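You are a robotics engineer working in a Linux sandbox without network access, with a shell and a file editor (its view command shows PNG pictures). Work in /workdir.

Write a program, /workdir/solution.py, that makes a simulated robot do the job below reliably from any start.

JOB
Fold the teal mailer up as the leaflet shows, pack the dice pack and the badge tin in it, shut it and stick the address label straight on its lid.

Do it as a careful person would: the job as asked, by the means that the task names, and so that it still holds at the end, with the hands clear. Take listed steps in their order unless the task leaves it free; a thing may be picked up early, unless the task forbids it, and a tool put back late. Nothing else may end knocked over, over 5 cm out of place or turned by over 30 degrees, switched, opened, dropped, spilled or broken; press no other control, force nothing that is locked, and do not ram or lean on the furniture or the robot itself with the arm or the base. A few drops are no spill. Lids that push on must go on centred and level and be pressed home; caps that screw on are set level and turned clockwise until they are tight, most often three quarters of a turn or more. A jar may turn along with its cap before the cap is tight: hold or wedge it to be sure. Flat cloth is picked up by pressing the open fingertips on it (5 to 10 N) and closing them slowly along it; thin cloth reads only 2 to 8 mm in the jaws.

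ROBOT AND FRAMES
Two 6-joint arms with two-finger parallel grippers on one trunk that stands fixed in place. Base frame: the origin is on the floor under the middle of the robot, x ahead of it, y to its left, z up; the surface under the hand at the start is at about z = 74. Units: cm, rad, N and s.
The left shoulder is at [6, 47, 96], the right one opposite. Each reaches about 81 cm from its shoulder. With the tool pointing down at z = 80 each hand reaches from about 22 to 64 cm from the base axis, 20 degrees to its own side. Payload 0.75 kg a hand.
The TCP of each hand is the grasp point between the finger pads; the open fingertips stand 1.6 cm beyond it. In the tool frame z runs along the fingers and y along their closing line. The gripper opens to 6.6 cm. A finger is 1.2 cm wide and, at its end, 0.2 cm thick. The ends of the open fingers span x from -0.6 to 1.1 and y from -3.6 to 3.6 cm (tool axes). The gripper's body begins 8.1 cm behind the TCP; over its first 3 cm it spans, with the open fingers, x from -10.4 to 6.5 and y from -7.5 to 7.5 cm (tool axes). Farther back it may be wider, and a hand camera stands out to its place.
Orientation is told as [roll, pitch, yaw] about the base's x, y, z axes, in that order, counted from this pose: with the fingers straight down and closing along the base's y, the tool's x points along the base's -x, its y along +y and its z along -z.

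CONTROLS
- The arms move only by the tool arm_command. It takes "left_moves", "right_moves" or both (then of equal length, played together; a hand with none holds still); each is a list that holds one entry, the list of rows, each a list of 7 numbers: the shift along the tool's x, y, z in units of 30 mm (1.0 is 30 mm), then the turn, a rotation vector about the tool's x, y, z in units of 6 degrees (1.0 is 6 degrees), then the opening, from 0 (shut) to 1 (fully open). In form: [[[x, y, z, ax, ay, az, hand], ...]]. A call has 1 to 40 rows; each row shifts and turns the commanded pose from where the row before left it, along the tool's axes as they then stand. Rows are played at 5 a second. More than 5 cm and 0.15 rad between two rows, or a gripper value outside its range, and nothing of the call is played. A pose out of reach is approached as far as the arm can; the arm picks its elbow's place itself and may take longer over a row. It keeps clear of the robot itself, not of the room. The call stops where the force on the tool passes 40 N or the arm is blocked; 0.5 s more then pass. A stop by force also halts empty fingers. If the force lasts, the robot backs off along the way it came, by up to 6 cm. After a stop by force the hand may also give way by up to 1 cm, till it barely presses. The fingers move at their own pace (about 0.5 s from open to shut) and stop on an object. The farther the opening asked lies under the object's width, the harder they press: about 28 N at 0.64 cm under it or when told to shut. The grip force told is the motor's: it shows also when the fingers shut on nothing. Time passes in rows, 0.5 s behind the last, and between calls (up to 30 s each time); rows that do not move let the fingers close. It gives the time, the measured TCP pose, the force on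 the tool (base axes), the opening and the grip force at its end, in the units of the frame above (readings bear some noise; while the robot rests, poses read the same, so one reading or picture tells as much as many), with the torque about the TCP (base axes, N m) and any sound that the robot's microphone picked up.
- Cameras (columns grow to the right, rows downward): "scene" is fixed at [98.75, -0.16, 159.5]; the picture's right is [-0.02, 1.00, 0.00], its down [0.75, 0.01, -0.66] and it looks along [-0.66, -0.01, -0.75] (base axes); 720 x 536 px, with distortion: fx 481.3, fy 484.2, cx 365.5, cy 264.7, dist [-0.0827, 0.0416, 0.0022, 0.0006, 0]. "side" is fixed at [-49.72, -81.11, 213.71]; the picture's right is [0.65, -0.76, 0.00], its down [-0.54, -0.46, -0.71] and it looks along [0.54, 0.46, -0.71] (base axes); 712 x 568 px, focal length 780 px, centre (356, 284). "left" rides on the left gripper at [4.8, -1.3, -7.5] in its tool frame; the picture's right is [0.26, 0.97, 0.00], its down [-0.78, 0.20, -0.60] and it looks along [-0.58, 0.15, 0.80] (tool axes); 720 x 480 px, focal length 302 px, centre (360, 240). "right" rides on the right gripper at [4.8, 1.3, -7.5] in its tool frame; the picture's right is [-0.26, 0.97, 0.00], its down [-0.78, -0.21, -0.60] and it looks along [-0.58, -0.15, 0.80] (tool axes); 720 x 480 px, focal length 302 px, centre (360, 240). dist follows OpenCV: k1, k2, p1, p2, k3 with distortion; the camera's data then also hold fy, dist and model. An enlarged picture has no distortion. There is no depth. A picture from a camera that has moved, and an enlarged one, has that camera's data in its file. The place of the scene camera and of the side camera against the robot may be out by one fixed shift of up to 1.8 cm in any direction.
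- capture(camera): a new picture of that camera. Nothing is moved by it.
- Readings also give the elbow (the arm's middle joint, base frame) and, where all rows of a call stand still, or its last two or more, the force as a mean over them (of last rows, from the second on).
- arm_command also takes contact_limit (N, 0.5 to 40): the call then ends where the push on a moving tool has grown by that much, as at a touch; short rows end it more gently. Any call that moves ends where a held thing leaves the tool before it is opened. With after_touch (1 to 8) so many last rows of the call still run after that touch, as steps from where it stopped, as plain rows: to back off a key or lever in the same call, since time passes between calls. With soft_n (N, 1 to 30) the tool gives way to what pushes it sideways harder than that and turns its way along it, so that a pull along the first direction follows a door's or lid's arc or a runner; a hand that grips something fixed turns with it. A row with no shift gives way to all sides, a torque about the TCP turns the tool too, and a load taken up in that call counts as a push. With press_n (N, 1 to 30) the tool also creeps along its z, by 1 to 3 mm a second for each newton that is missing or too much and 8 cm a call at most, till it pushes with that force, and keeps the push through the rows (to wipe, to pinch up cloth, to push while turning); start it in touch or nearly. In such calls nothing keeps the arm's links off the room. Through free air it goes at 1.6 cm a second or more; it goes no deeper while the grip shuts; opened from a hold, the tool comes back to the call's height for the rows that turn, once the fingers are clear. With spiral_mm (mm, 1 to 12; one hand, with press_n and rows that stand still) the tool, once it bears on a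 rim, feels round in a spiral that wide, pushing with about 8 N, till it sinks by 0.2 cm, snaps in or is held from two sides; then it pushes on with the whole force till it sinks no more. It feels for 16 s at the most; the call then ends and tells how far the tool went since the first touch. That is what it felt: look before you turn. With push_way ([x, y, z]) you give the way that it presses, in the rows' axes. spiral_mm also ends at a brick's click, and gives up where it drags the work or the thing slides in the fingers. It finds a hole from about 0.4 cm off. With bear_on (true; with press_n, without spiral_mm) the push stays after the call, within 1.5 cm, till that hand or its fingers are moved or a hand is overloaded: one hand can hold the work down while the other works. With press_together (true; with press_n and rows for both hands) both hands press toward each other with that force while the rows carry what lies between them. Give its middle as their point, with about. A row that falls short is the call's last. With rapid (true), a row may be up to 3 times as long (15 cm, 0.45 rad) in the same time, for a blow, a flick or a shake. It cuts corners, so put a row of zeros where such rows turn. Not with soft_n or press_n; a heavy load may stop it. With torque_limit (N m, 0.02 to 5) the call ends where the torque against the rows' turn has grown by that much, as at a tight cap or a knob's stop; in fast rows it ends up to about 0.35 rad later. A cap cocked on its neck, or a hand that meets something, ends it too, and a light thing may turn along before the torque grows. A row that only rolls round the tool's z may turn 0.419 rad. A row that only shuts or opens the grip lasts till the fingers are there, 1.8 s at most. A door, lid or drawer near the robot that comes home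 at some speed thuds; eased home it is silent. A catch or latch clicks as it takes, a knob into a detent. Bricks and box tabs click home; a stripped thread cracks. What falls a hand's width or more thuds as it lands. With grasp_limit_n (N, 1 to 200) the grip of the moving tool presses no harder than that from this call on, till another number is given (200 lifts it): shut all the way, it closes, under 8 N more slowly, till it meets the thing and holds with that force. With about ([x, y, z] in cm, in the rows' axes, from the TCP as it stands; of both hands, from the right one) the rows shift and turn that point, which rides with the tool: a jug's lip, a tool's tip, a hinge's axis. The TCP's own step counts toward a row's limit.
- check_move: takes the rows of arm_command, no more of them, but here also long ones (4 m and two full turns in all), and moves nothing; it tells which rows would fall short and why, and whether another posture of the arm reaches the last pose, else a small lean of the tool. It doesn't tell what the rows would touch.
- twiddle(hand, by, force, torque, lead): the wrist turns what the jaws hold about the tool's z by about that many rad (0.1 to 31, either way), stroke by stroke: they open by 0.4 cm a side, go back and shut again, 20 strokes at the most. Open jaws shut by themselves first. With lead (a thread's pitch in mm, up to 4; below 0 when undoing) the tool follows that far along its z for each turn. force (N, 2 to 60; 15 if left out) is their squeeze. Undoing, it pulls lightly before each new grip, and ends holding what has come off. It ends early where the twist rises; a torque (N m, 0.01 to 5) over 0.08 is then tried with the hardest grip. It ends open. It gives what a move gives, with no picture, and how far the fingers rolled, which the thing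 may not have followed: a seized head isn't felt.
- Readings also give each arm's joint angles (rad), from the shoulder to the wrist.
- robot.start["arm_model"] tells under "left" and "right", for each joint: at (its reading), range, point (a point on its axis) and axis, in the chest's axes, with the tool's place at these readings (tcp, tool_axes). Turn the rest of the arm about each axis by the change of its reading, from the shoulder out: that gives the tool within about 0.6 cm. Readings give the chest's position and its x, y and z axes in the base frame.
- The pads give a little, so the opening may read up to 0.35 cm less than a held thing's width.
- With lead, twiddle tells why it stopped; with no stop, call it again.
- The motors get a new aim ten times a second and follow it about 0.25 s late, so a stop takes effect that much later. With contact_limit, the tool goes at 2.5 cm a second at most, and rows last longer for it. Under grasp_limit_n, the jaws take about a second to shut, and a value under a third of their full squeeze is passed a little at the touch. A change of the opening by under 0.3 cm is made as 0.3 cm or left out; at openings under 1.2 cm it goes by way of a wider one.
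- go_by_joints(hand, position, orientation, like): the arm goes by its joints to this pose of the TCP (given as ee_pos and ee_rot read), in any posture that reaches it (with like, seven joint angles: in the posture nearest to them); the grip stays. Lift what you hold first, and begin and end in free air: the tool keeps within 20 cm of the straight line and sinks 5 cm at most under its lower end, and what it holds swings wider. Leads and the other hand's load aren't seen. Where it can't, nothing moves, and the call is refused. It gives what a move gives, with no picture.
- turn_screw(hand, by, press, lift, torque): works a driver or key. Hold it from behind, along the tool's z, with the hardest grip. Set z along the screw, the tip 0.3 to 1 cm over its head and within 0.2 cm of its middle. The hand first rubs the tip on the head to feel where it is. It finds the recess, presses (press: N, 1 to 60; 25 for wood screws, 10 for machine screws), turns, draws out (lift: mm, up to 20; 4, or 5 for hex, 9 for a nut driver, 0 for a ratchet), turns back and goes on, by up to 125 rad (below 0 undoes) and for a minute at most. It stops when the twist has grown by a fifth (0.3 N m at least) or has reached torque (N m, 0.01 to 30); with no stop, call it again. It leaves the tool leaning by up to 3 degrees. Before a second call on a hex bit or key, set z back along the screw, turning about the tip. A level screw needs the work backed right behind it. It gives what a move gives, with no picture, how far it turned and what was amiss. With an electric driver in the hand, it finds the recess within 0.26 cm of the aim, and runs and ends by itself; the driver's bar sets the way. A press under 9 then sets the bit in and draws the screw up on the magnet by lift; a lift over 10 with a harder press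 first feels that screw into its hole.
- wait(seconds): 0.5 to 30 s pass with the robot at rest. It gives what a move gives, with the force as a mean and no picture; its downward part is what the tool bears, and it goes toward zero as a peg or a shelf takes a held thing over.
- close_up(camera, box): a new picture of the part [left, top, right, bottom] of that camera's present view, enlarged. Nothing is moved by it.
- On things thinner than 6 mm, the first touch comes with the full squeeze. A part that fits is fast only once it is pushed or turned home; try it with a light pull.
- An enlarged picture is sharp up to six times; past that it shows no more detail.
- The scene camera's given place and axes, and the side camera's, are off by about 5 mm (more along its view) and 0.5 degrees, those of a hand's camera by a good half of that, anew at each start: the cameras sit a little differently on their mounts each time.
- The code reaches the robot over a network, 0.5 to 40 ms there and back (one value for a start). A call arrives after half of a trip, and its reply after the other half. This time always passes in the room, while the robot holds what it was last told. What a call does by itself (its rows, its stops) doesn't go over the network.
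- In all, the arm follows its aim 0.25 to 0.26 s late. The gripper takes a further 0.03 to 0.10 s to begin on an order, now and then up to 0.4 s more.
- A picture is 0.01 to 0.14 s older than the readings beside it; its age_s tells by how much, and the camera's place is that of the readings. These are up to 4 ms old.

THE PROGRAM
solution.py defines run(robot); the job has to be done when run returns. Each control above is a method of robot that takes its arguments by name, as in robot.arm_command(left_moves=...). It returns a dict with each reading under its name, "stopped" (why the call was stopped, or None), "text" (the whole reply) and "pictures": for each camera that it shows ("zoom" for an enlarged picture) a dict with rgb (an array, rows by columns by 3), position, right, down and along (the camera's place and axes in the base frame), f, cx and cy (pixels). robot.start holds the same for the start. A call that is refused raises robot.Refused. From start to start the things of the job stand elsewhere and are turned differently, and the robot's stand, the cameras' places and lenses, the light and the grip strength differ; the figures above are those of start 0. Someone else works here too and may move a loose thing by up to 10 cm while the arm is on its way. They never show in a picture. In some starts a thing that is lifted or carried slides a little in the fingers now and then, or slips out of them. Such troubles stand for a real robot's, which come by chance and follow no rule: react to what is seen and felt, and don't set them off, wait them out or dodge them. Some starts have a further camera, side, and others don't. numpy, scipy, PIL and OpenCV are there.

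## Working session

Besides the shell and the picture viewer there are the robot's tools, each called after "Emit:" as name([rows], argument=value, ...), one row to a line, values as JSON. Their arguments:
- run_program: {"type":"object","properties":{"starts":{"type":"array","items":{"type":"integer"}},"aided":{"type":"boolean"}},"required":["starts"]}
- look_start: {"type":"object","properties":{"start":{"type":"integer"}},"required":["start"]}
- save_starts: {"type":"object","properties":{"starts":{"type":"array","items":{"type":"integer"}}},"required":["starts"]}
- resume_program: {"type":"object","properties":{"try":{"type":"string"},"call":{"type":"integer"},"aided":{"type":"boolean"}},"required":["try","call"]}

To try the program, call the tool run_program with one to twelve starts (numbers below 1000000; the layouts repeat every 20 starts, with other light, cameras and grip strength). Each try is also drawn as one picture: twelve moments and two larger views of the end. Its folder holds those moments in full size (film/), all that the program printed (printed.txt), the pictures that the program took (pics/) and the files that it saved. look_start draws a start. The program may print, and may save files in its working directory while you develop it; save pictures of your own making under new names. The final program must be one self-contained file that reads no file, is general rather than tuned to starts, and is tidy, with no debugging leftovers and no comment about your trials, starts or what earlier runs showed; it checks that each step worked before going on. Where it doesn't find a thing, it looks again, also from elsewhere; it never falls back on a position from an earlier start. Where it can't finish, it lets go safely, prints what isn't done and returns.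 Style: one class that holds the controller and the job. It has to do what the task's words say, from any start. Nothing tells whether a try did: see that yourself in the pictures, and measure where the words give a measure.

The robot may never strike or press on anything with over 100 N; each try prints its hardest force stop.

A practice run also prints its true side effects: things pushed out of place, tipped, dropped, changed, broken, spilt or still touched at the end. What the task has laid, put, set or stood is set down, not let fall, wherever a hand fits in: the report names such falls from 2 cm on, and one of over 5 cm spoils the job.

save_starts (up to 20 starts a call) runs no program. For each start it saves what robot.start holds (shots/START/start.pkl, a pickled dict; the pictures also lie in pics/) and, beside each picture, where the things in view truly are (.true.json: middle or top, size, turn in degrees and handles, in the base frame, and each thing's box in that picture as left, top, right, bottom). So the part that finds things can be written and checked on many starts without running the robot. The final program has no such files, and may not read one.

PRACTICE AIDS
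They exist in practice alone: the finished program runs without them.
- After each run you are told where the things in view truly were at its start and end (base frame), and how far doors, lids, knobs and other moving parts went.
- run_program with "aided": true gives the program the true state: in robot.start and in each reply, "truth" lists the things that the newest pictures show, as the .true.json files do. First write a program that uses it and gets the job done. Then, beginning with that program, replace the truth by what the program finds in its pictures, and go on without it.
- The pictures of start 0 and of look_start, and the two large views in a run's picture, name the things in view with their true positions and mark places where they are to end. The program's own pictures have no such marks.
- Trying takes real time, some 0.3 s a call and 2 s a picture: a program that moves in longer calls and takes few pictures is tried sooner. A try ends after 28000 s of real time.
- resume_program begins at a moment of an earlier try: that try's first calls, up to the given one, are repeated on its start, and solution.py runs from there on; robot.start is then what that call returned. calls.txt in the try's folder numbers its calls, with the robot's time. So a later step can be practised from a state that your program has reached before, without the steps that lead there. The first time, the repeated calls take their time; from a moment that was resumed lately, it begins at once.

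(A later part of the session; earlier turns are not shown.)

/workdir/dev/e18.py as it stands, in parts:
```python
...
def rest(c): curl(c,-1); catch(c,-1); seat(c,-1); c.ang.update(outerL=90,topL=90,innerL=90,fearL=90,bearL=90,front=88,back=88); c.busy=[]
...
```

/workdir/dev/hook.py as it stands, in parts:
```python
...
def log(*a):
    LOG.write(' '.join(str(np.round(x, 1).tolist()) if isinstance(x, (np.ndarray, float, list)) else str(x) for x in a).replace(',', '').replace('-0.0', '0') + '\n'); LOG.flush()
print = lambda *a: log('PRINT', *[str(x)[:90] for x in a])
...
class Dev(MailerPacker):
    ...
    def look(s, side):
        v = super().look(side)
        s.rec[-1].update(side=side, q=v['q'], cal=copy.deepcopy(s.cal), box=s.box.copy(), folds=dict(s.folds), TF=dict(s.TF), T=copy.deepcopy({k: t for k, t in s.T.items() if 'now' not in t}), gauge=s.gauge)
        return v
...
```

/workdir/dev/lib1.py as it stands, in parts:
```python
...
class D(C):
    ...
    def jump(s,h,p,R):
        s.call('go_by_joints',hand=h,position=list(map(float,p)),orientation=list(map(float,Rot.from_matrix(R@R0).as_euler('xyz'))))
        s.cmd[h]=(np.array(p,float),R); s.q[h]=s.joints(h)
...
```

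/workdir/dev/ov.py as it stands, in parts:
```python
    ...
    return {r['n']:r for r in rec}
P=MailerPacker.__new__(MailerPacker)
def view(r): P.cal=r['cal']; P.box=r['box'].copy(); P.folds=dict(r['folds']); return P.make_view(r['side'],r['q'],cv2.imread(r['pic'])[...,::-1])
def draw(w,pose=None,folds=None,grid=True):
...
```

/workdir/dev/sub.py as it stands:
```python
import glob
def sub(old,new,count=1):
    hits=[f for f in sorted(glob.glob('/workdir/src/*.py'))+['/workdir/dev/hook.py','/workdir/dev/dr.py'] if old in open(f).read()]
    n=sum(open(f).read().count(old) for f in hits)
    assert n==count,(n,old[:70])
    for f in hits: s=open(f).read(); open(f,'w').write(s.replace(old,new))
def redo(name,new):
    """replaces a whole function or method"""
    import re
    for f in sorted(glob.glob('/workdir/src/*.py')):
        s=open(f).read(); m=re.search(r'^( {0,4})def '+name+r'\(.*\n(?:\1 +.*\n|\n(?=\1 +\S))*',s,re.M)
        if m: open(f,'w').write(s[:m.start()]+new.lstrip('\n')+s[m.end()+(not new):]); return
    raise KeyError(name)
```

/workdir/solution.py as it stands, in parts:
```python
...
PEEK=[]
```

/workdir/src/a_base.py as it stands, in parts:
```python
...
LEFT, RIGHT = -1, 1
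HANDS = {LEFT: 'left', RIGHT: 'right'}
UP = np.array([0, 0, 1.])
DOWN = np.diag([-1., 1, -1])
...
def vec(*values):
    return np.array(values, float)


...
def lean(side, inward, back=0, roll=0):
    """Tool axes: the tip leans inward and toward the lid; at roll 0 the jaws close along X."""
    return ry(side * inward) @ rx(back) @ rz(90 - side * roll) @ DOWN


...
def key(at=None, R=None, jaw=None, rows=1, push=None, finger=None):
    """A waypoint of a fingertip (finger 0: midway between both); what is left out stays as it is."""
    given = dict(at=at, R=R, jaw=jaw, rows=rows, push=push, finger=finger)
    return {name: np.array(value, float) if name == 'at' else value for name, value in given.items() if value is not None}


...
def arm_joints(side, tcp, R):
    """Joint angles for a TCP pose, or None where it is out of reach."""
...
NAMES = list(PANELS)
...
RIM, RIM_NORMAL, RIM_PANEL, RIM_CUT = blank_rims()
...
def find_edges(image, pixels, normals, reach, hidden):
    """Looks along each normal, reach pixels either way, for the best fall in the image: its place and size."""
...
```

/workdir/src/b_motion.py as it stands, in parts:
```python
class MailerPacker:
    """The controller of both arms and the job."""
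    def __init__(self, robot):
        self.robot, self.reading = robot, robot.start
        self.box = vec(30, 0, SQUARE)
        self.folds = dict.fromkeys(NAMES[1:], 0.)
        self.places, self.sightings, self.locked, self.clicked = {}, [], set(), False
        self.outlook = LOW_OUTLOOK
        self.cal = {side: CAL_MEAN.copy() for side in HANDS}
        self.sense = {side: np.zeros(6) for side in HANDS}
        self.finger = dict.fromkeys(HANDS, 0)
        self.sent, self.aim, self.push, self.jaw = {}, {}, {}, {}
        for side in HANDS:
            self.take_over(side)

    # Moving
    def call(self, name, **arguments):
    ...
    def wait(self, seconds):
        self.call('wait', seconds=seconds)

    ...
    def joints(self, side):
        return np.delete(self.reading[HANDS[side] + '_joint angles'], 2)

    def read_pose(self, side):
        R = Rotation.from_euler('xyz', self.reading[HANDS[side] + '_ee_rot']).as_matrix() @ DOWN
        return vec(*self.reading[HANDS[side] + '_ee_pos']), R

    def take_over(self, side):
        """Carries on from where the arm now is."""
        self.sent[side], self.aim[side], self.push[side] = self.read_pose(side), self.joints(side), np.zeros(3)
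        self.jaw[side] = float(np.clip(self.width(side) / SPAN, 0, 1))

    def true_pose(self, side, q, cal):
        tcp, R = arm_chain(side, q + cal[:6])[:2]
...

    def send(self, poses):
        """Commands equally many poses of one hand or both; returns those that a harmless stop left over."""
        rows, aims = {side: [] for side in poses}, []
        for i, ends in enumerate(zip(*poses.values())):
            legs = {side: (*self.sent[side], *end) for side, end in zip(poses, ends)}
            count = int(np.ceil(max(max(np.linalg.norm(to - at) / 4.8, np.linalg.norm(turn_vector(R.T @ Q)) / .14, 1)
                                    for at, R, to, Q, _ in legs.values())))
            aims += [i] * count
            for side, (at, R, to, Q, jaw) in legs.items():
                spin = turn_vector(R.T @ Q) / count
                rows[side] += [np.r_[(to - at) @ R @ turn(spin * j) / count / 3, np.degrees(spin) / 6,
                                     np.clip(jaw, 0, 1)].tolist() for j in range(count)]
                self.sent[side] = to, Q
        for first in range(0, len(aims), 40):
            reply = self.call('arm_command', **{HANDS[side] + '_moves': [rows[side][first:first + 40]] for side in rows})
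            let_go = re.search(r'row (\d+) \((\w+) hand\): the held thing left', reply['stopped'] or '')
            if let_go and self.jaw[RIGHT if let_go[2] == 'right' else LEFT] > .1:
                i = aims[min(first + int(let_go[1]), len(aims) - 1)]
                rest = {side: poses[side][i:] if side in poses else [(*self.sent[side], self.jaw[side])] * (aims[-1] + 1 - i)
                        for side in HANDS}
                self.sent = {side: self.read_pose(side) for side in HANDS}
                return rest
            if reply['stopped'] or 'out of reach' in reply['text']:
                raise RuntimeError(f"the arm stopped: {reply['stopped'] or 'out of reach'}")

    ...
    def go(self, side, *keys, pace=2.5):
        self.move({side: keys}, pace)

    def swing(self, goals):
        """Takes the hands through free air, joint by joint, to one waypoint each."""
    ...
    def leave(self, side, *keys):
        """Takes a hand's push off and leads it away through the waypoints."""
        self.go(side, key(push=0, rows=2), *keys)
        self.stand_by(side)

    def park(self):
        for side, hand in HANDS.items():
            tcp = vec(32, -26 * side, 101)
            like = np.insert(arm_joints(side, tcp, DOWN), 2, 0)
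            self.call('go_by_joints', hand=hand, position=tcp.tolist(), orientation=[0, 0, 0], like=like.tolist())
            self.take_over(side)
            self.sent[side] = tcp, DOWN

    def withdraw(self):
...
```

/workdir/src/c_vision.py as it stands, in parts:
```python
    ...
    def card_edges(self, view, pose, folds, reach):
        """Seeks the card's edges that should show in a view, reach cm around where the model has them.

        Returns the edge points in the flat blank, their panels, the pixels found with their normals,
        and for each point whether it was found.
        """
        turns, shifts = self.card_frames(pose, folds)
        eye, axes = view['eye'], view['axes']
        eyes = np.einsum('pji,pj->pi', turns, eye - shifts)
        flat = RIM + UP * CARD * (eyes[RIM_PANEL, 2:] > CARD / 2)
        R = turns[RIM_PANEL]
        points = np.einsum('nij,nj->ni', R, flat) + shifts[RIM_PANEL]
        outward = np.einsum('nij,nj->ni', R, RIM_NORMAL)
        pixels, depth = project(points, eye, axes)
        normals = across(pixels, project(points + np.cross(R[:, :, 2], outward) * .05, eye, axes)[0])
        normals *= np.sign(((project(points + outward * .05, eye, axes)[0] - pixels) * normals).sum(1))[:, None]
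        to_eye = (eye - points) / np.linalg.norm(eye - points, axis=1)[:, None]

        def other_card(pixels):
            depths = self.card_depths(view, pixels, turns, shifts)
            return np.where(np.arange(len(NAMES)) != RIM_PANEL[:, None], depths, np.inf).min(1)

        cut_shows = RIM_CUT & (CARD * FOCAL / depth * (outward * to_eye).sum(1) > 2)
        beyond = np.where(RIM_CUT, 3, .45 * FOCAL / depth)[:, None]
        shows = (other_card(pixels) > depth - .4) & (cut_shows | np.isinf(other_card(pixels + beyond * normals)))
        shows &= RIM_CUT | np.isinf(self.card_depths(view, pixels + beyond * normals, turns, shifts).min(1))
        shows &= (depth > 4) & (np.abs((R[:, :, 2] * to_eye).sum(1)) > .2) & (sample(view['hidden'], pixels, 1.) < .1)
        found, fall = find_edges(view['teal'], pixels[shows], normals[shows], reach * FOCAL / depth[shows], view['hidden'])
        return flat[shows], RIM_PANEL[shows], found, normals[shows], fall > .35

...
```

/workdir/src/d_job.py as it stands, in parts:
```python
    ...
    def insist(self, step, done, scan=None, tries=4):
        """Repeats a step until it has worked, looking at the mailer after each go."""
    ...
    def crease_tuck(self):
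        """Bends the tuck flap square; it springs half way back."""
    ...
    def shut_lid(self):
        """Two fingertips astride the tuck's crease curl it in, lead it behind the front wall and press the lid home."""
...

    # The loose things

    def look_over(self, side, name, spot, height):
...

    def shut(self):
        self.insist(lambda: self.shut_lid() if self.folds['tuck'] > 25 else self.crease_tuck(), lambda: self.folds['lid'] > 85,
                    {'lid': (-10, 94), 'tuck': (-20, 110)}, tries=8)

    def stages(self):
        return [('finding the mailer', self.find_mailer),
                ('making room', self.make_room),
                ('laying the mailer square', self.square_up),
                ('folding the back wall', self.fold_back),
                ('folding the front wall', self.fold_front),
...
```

Emit:
resume_program(try="060_start14", call=307, aided=true)

```text
start 14: the program ran to its end; ended at 1239 s after 110 calls; force stops 0; side effects: none; picture: runs/061_start14/film.png
truly, at the start (base frame, cm): teal mailer middle [32.6, 1.7, 74.1], turned -103.0 degrees; dice pack middle [39.8, 39.2, 74.9], turned -36.0 degrees; teal mailer inside top [33.0, 1.7, 74.3], turned -103.0 degrees; badge tin middle [49.3, 39.2, 74.8], turned -11.0 degrees; address label middle [34.6, -36.4, 81.5], turned -88.0 degrees; teal mailer right back ear middle [38.1, -11.1, 74.1], turned to 0.0 degrees (shut 90.0, open 0.0); teal mailer right outer wall middle [29.9, -10.3, 74.1], turned to -0.0 degrees (shut 90.0, open 0.0); teal mailer right wall top middle [29.2, -13.5, 74.1], turned to 0.0 degrees (shut 90.0, open 0.0); teal mailer right inner wall middle [28.5, -16.6, 74.1], turned to 0.0 degrees (shut 90.0, open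 0.0); teal mailer back wall middle [40.7, -0.1, 74.1], turned to -0.0 degrees (shut 90.0, open 0.0); teal mailer right front ear middle [22.1, -7.6, 74.1], turned to -0.0 degrees (shut 90.0, open 0.0); teal mailer right lid wing middle [46.5, -12.0, 74.1], turned to 0.0 degrees (shut 90.0, open 0.0); teal mailer left inner wall middle [36.6, 20.1, 74.1], turned to 0.0 degrees (shut 90.0, open 0.0); teal mailer left wall top middle [35.9, 17.0, 74.1], turned to 0.0 degrees (shut 90.0, open 0.0); teal mailer lid middle [48.7, -1.8, 74.1], turned to -0.0 degrees (shut 90.0, open 0.0); teal mailer front wall middle [24.4, 3.5, 74.1], turned to 0.0 degrees (shut 90.0, open 0.0)
truly, at the end (base frame, cm): teal mailer middle [38.6, 2.0, 74.1], turned -91.0 degrees; dice pack middle [38.4, 5.2, 75.2], turned 180.0 degrees; teal mailer inside top [39.0, 2.0, 74.3], turned -91.0 degrees; badge tin middle [38.5, -0.8, 75.1], turned -76.0 degrees; address label middle [34.6, -36.4, 81.5], turned -88.0 degrees; label feeder middle [39.4, -36.3, 77.7], turned -88.0 degrees; teal mailer left wall top middle [38.7, 11.0, 80.0], turned to 91.2 degrees (shut 90.0, open 0.0); teal mailer left outer wall middle [38.7, 11.3, 77.1], turned to 89.5 degrees (shut 90.0, open 0.0); teal mailer right wall top middle [38.5, -7.0, 80.0], turned to 91.7 degrees (shut 90.0, open 0.0); teal mailer left lid wing middle [38.8, 9.8, 77.8], turned to 99.8 degrees (shut 90.0, open 0.0); teal mailer right outer wall middle [38.5, -7.4, 77.1], turned to 89.5 degrees (shut 90.0, open 0.0); teal mailer right inner wall middle [38.6, -6.7, 77.1], turned to 87.6 degrees (shut 90.0, open 0.0); teal mailer right lid wing middle [38.7, -5.8, 77.8], turned to 100.1 degrees (shut 90.0, open 0.0); teal mailer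 lid middle [38.8, 2.0, 79.9], turned to 91.0 degrees (shut 90.0, open 0.0); teal mailer tuck flap middle [33.5, 2.0, 77.2], turned to 88.6 degrees (shut 90.0, open 0.0); teal mailer front wall middle [33.2, 2.0, 77.1], turned to 89.7 degrees (shut 90.0, open 0.0)
truly, parts that move: teal mailer right back ear turns from 90 (shut) to 0 (open) degrees: 0 at the start, 0 to 90 on the way, 89.5 at the end; teal mailer right outer wall turns from 90 (shut) to 0 (open) degrees: -0 at the start, -0 to 90.4 on the way, 89.5 at the end; teal mailer right wall top turns from 90 (shut) to 0 (open) degrees: 0 at the start, 0 to 92.3 on the way, 91.7 at the end; teal mailer right inner wall turns from 90 (shut) to 0 (open) degrees: 0 at the start, 0 to 87.6 on the way, 87.6 at the end; teal mailer back wall turns from 90 (shut) to 0 (open) degrees: -0 at the start, -0 to 91 on the way, 90.4 at the end; teal mailer right front ear turns from 90 (shut) to 0 (open) degrees: -0 at the start, -0 to -0 on the way, -0 at the end; teal mailer right lid wing turns from 90 (shut) to 0 (open) degrees: 0 at the start, 0 to 172 on the way, 100.1 at the end; teal mailer left inner wall turns from 90 (shut) to 0 (open) degrees: 0 at the start, 0 to 88.1 on the way, 88.1 at the end
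```

```bash
cd /workdir && dev/l
```

```text
/workdir/runs/061_start14
== 13 shutting the lid @307 t=823 cpu=0
321 leave [0 0 0.3] 472 83 22 | l 0/-0 tf 44/45
327 STOP row 9 (left hand): the held thing left the tool; the commanded p shut_lid<shut<_run_code
335 leave [0.1 0.0 0.5] 468 87 7 | l 84/88 tf 89/92 llw 106/100
348 leave [0.0 0.0 0.6] 478 90 7 | l 84/91 tf 92/89
361 leave [0.2 0.0 0.5] 479 89 9 | l 84/91 tf 92/88
374 leave [0.1 0.0 0.5] 498 89 5 | fw 97/90 l 84/91 tf 92/88
387 leave [0.0 0.0 0.7] 468 88 5 | l 84/91 tf 92/88 llw 113/100 rlw 108/100
400 leave [0.2 0.1 0.7] 484 88 6 | l 84/91 tf 92/88
413 leave [0.2 0.1 0.7] 546 90 9 | l 84/91 tf 92/89
PRINT Not done: shutting the lid sticking the label on (the card does not stay as it should).
END 417 t 1239.3
```

```bash
cd /workdir && python3 dev/ov.py 061 335 348; dev/rd . 326 333 L
```

```text
326 shut_lid 894 | L w3.15 F -1 -1 6 @ -2.3 -2.5 8.3 e 0.2 0.1 0.1
327 shut_lid 897 | L w3.04 F 3 -6 2 @ -2.3 -1.7 8.3 e 0.2 0.6 2.4
328 shut_lid 902 | L w3.04 F -10 10 3 @ -2.2 -2.6 6.4 e 0.3 -0.2 0.4
329 wait 908 | L w3.01 F -7 7 2 @ -2.3 -2.5 6.4 e 0.2 -0.1 0.5
330 leave 910 | L w3.04 F 11 -14 -2 @ -3.7 -3.9 15.3 e 0.3 0.1 1.3
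331 swing 914 | L w6.61 F 10 -2 -3 @ -19.0 -3.8 22.8 e 0.0 0.1 0.8
332 leave 916 | L w6.61 F 10 -3 -3 @ -19.0 -3.8 22.8 e 0.0 0.1 0.8
333 swing 917 | L w6.61 F 9 -2 -3 @ -19.0 -3.9 22.8 e 0.0 0.1 0.8
```

View /workdir/v/a.png

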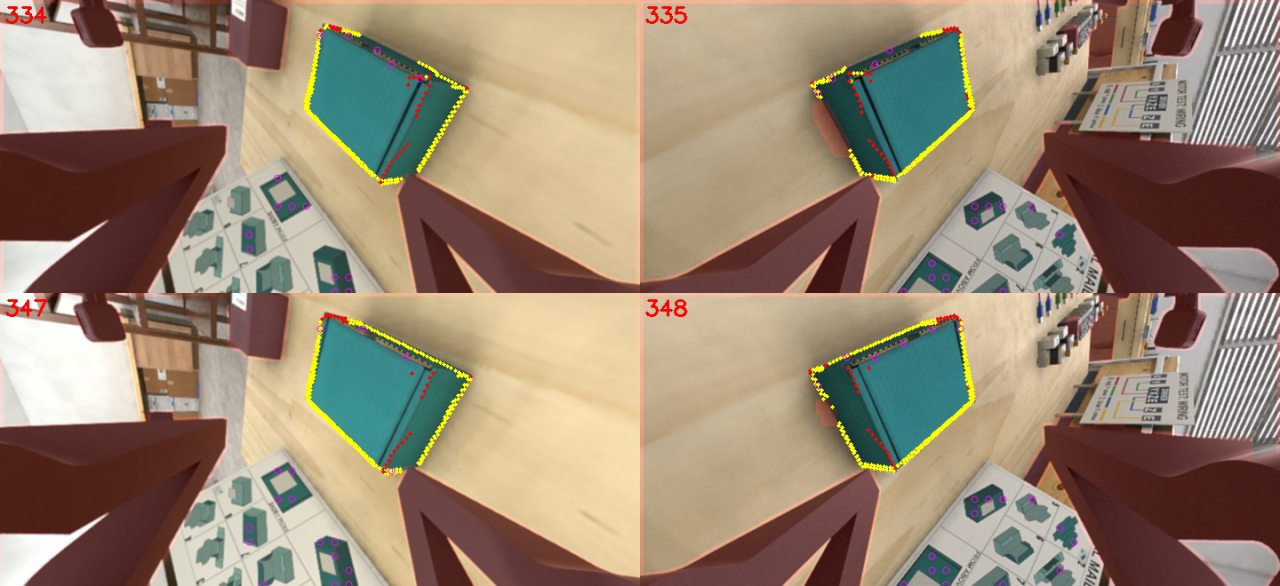

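```bash
cd /workdir && python3 - <<'E'
import sys; sys.path.insert(0,'dev')
from sub import *
sub("""                self.sent = {side: self.read_pose(side) for side in HANDS}
""","""                for side in HANDS:
                    self.jump(side, *rest[side][0][:2], self.joints(side))
""")
sub('''    def read_pose(self, side):
        R = Rotation.from_euler('xyz', self.reading[HANDS[side] + '_ee_rot']).as_matrix() @ DOWN
        return vec(*self.reading[HANDS[side] + '_ee_pos']), R

    def take_over(self, side):
        """Carries on from where the arm now is."""
        self.sent[side], self.aim[side], self.push[side] = self.read_pose(side), self.joints(side), np.zeros(3)
''','''    def take_over(self, side):
        """Carries on from where the arm now is."""
        R = Rotation.from_euler('xyz', self.reading[HANDS[side] + '_ee_rot']).as_matrix() @ DOWN
        self.sent[side] = vec(*self.reading[HANDS[side] + '_ee_pos']), R
        self.aim[side], self.push[side] = self.joints(side), np.zeros(3)
''')
redo('park','''
    def park(self):
        for side in HANDS:
            tcp = vec(32, -26 * side, 101)
            self.jump(side, tcp, DOWN, arm_joints(side, tcp, DOWN))
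            self.take_over(side)
            self.sent[side] = tcp, DOWN
''')
sub('''    def send(self, poses):''','''    def jump(self, side, tcp, R, like):
        """Commands a pose outright, so that the commanded pose is known again."""
        self.call('go_by_joints', hand=HANDS[side], position=tcp.tolist(), like=np.insert(like, 2, 0).tolist(),
                  orientation=Rotation.from_matrix(R @ DOWN).as_euler('xyz').tolist())
        self.sent[side] = tcp, R

    def send(self, poses):''')
sub("""        found, fall = find_edges(view['teal'], pixels[shows]""","""        shows &= ~np.isin(RIM_PANEL, [NAMES.index(name) for name in self.locked if 'ear' in name or 'inner' in name])
        found, fall = find_edges(view['teal'], pixels[shows]""")
sub('''    # The loose things
''','''    def press_lid(self):
        """Presses a lid home whose tuck flap is in already."""
        self.swing({LEFT: key((-6, -3, 15), lean(LEFT, 12), .8)})
        self.go(LEFT, key((0, -2.5, 10)), key((0, -2.5, 6), push=-7 * UP, rows=14))
        self.wait(4)
        self.leave(LEFT, key((0, -2.5, 7), rows=2), key((-4, -4, 14)))
        self.folds.update({'lid': 90, 'tuck': 90})

    # The loose things
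''')
redo('shut','''
    def shut(self):
        def next_step():
            if self.folds['tuck'] < 25:
                return self.crease_tuck()
            return self.shut_lid() if self.folds['lid'] < 68 else self.press_lid()

        self.insist(next_step, lambda: self.folds['lid'] > 81, {'lid': (-10, 94), 'tuck': (-20, 110)}, tries=8)
''')
s=open('dev/ov.py').read().replace("P=MailerPacker.__new__(MailerPacker)","P=MailerPacker.__new__(MailerPacker); P.locked=set()").replace("def view(r): P.cal","def view(r): P.locked=r.get('locked',set()); P.cal"); open('dev/ov.py','w').write(s)
sub("s.rec[-1].update(side=side, q=v['q'],","s.rec[-1].update(locked=set(s.locked), side=side, q=v['q'],")
E
dev/mk 13 99 061 s321
```

```text
061_start14 call 321
```

Emit:
resume_program(try="061_start14", call=321, aided=true)

```text
start 14: the program ran to its end; ended at 1016 s after 49 calls; force stops 0; side effects: none; picture: runs/062_start14/film.png
truly, at the start (base frame, cm): teal mailer middle [32.6, 1.7, 74.1], turned -103.0 degrees; dice pack middle [39.8, 39.2, 74.9], turned -36.0 degrees; teal mailer inside top [33.0, 1.7, 74.3], turned -103.0 degrees; badge tin middle [49.3, 39.2, 74.8], turned -11.0 degrees; address label middle [34.6, -36.4, 81.5], turned -88.0 degrees; teal mailer right back ear middle [38.1, -11.1, 74.1], turned to 0.0 degrees (shut 90.0, open 0.0); teal mailer right outer wall middle [29.9, -10.3, 74.1], turned to -0.0 degrees (shut 90.0, open 0.0); teal mailer right wall top middle [29.2, -13.5, 74.1], turned to 0.0 degrees (shut 90.0, open 0.0); teal mailer right inner wall middle [28.5, -16.6, 74.1], turned to 0.0 degrees (shut 90.0, open 0.0); teal mailer back wall middle [40.7, -0.1, 74.1], turned to -0.0 degrees (shut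 90.0, open 0.0); teal mailer right front ear middle [22.1, -7.6, 74.1], turned to -0.0 degrees (shut 90.0, open 0.0); teal mailer right lid wing middle [46.5, -12.0, 74.1], turned to 0.0 degrees (shut 90.0, open 0.0); teal mailer left inner wall middle [36.6, 20.1, 74.1], turned to 0.0 degrees (shut 90.0, open 0.0); teal mailer left wall top middle [35.9, 17.0, 74.1], turned to 0.0 degrees (shut 90.0, open 0.0); teal mailer lid middle [48.7, -1.8, 74.1], turned to -0.0 degrees (shut 90.0, open 0.0); teal mailer front wall middle [24.4, 3.5, 74.1], turned to 0.0 degrees (shut 90.0, open 0.0)
truly, at the end (base frame, cm): teal mailer middle [38.2, 0.8, 74.1], turned -91.0 degrees; dice pack middle [38.0, 4.0, 75.2], turned 179.0 degrees; teal mailer inside top [38.6, 0.8, 74.3], turned -91.0 degrees; badge tin middle [38.0, -2.0, 75.1], turned -77.0 degrees; address label middle [37.6, -1.0, 80.0], turned -90.0 degrees; label feeder middle [39.4, -36.3, 77.7], turned -88.0 degrees; teal mailer left wall top middle [38.4, 9.8, 80.0], turned to 91.5 degrees (shut 90.0, open 0.0); teal mailer right wall top middle [38.0, -8.2, 80.0], turned to 92.0 degrees (shut 90.0, open 0.0); teal mailer left front ear middle [35.4, 9.9, 77.0], turned to 89.5 degrees (shut 90.0, open 0.0); teal mailer left outer wall middle [38.4, 10.2, 77.1], turned to 89.5 degrees (shut 90.0, open 0.0); teal mailer left inner wall middle [38.4, 9.5, 77.1], turned to 87.8 degrees (shut 90.0, open 0.0); teal mailer left lid wing middle [38.5, 8.7, 77.7], turned to 100.0 degrees (shut 90.0, open 0.0); teal mailer right front ear middle [34.9, -8.1, 77.0], turned to 89.5 degrees (shut 90.0, open 0.0); teal mailer right outer wall middle [38.0, -8.5, 77.1], turned to 89.5 degrees (shut 90.0, open 0.0);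 teal mailer right inner wall middle [38.0, -7.8, 77.1], turned to 87.3 degrees (shut 90.0, open 0.0); teal mailer right lid wing middle [38.1, -7.0, 77.7], turned to 100.2 degrees (shut 90.0, open 0.0)
truly, parts that move: teal mailer right back ear turns from 90 (shut) to 0 (open) degrees: 0 at the start, 0 to 0 on the way, 0 at the end; teal mailer right outer wall turns from 90 (shut) to 0 (open) degrees: -0 at the start, -0 to 89.6 on the way, 89.5 at the end; teal mailer right wall top turns from 90 (shut) to 0 (open) degrees: 0 at the start, 0 to 92.3 on the way, 92 at the end; teal mailer right inner wall turns from 90 (shut) to 0 (open) degrees: 0 at the start, 0 to 87.3 on the way, 87.3 at the end; teal mailer back wall turns from 90 (shut) to 0 (open) degrees: -0 at the start, -0 to 91.2 on the way, 91 at the end; teal mailer right front ear turns from 90 (shut) to 0 (open) degrees: -0 at the start, -0 to 89.5 on the way, 89.5 at the end; teal mailer right lid wing turns from 90 (shut) to 0 (open) degrees: 0 at the start, 0 to 100.4 on the way, 100.2 at the end; teal mailer left inner wall turns from 90 (shut) to 0 (open) degrees: 0 at the start, 0 to 87.8 on the way, 87.8 at the end
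```

```bash
cd /workdir && dev/l; dev/rd . 326 336
```

```text
/workdir/runs/062_start14
== 13 shutting the lid @321 t=864 cpu=0
326 STOP row 9 (left hand): the held thing left the tool; the commanded p shut_lid<next_step<shut
330 STOP row 10 (left hand): the held thing left the tool; the commanded  shut_lid<next_step<shut
340 leave [0.1 0.1 0.3] 473 94 8 | fw 97/89 l 83/91 tf 92/88 llw 106/100
== 14 sticking the label on @340 t=917 cpu=3
342   label met 0.33 [7.3 20.0 5.3]
344   label met 0.97 [0.2 0.1 -0.6]
346   label met 0.99 [0.2 0.1 -0.4]
360   label met 0.98 [0.1 0.2 -0.1]
360 label off [0.3 -0.7 0.0] 0.9
365   label met 0.98 [0.2 0.2 0]
365 label off [0.4 -0.6 0.0] 0.9
PRINT The mailer is folded packed shut and labelled.
END 370 t 1016.4
326 shut_lid 886 | L w3.11 F 0 1 1 @ -2.3 0.9 13.5 e 0.2 3.5 5.4 | R w0.00 F -2 -1 1 @ 9.1 0.0 6.1 e 0.1 0.0 -0.1
327 jump 887 | L w3.11 F 8 -10 7 @ -2.2 0.5 13.3 e 0.3 3.1 5.1 | R w0.00 F -2 -2 -0 @ 9.1 0.0 6.1 e 0.1 0.0 -0.1
328 jump 887 | L w3.11 F 8 -10 7 @ -2.2 0.5 13.2 e 0.3 3.1 5.1 | R w0.00 F 1 1 12 @ 9.1 0.1 6.1 e 0.1 0.1 -0.1
329 shut_lid 892 | L w3.18 F -0 -5 6 @ -2.3 -2.5 8.3 e 0.2 0.1 0.1 | R w0.00 F 1 0 12 @ 9.1 0.1 6.1 e 0.1 0.1 -0.1
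330 shut_lid 895 | L w3.04 F 5 -6 -1 @ -2.4 -1.8 8.3 e 0.1 0.5 2.4 | R w0.00 F -2 -1 1 @ 9.1 0.1 6.1 e 0.1 0.1 -0.1
331 jump 896 | L w3.04 F -6 12 3 @ -2.4 -2.0 8.0 e 0.1 0.4 2.1 | R w0.00 F -2 -1 0 @ 9.1 0.1 6.1 e 0.1 0.1 -0.1
332 jump 897 | L w3.04 F -2 4 4 @ -2.4 -2.0 8.0 e 0.1 0.3 2.1 | R w0.00 F 1 0 12 @ 9.2 0.1 6.1 e 0.1 0.1 -0.1
333 shut_lid 902 | L w3.04 F -9 10 6 @ -2.6 -2.4 5.8 e -0.1 -0.0 -0.1 | R w0.00 F -0 1 14 @ 9.1 0.1 6.1 e 0.1 0.1 -0.1
334 wait 908 | L w3.01 F -5 7 8 @ -2.6 -2.4 5.9 e -0.1 -0.0 -0.1 | R w0.00 F -1 1 14 @ 9.1 0.1 6.1 e 0.1 0.1 -0.1
335 leave 910 | L w3.04 F 11 -14 -2 @ -4.0 -4.1 14.1 e -0.0 -0.1 0.1 | R w0.00 F -1 1 14 @ 9.1 0.1 6.1 e 0.1 0.1 -0.1
336 swing 914 | L w6.61 F 12 -2 -3 @ -19.0 -3.9 22.0 e -0.0 0.1 -0.0 | R w0.00 F -0 1 14 @ 9.2 0.0 6.1 e 0.1 0.0 -0.2
```

```bash
cd /workdir
cat > dev/s <<'E'
#!/usr/bin/env python3
# s first [last] : one line per run + troubles
import sys,glob,re
a=int(sys.argv[1]); b=int(sys.argv[2]) if len(sys.argv)>2 else 9999
for d in sorted(glob.glob('/workdir/runs/*')):
    n=int(d.split('/')[-1].split('_')[0])
    if not a<=n<=b: continue
    try: L=open(d+'/log.txt').read().split('\n')
    except OSError: print(d,'no log'); continue
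    st=None; cnt={}; tr=[]
    for l in L:
        if l.startswith('== '): st=l.split()[1]; cnt[st]=0
        elif '|' in l and st: cnt[st]+=1
        if ('STOP' in l and 'held thing' not in l) or l.startswith('EXC') or 'Error' in l or 'heard' in l or (l.startswith('PRINT') and 'arm stopped' not in l and 'is folded' not in l): tr.append(f'[{st}] '+re.sub(r'the force on the tool passed its limit at|\(the r.*? |PRINT |Trying again: ','',l)[-110:])
    print(d.split('/')[-1],'OK' if any('is folded' in l for l in L) else 'FAIL',' '.join(f'{k}:{v}' for k,v in cnt.items()),L[-2],[l for l in L if 'label off' in l][-1:])
    for t in tr: print('     ',t)
E
chmod +x dev/s; cat > dev/l <<'E'
#!/bin/bash
# l [run [firststage [laststage]]]
if [ -z "$1" ] || [ "$1" = . ]; then d=$(ls -d /workdir/runs/* | tail -1); else d=$(ls -d /workdir/runs/$1*); fi
echo $d; awk -v a=${2:-0} -v b=${3:-${2:-99}} '/^== /{s=$2} s>=a && s<=b' $d/log.txt | cut -c1-220; grep -A30 Traceback $d/printed.txt | tail -8
E
dev/mk
```

```text
(no output)
```

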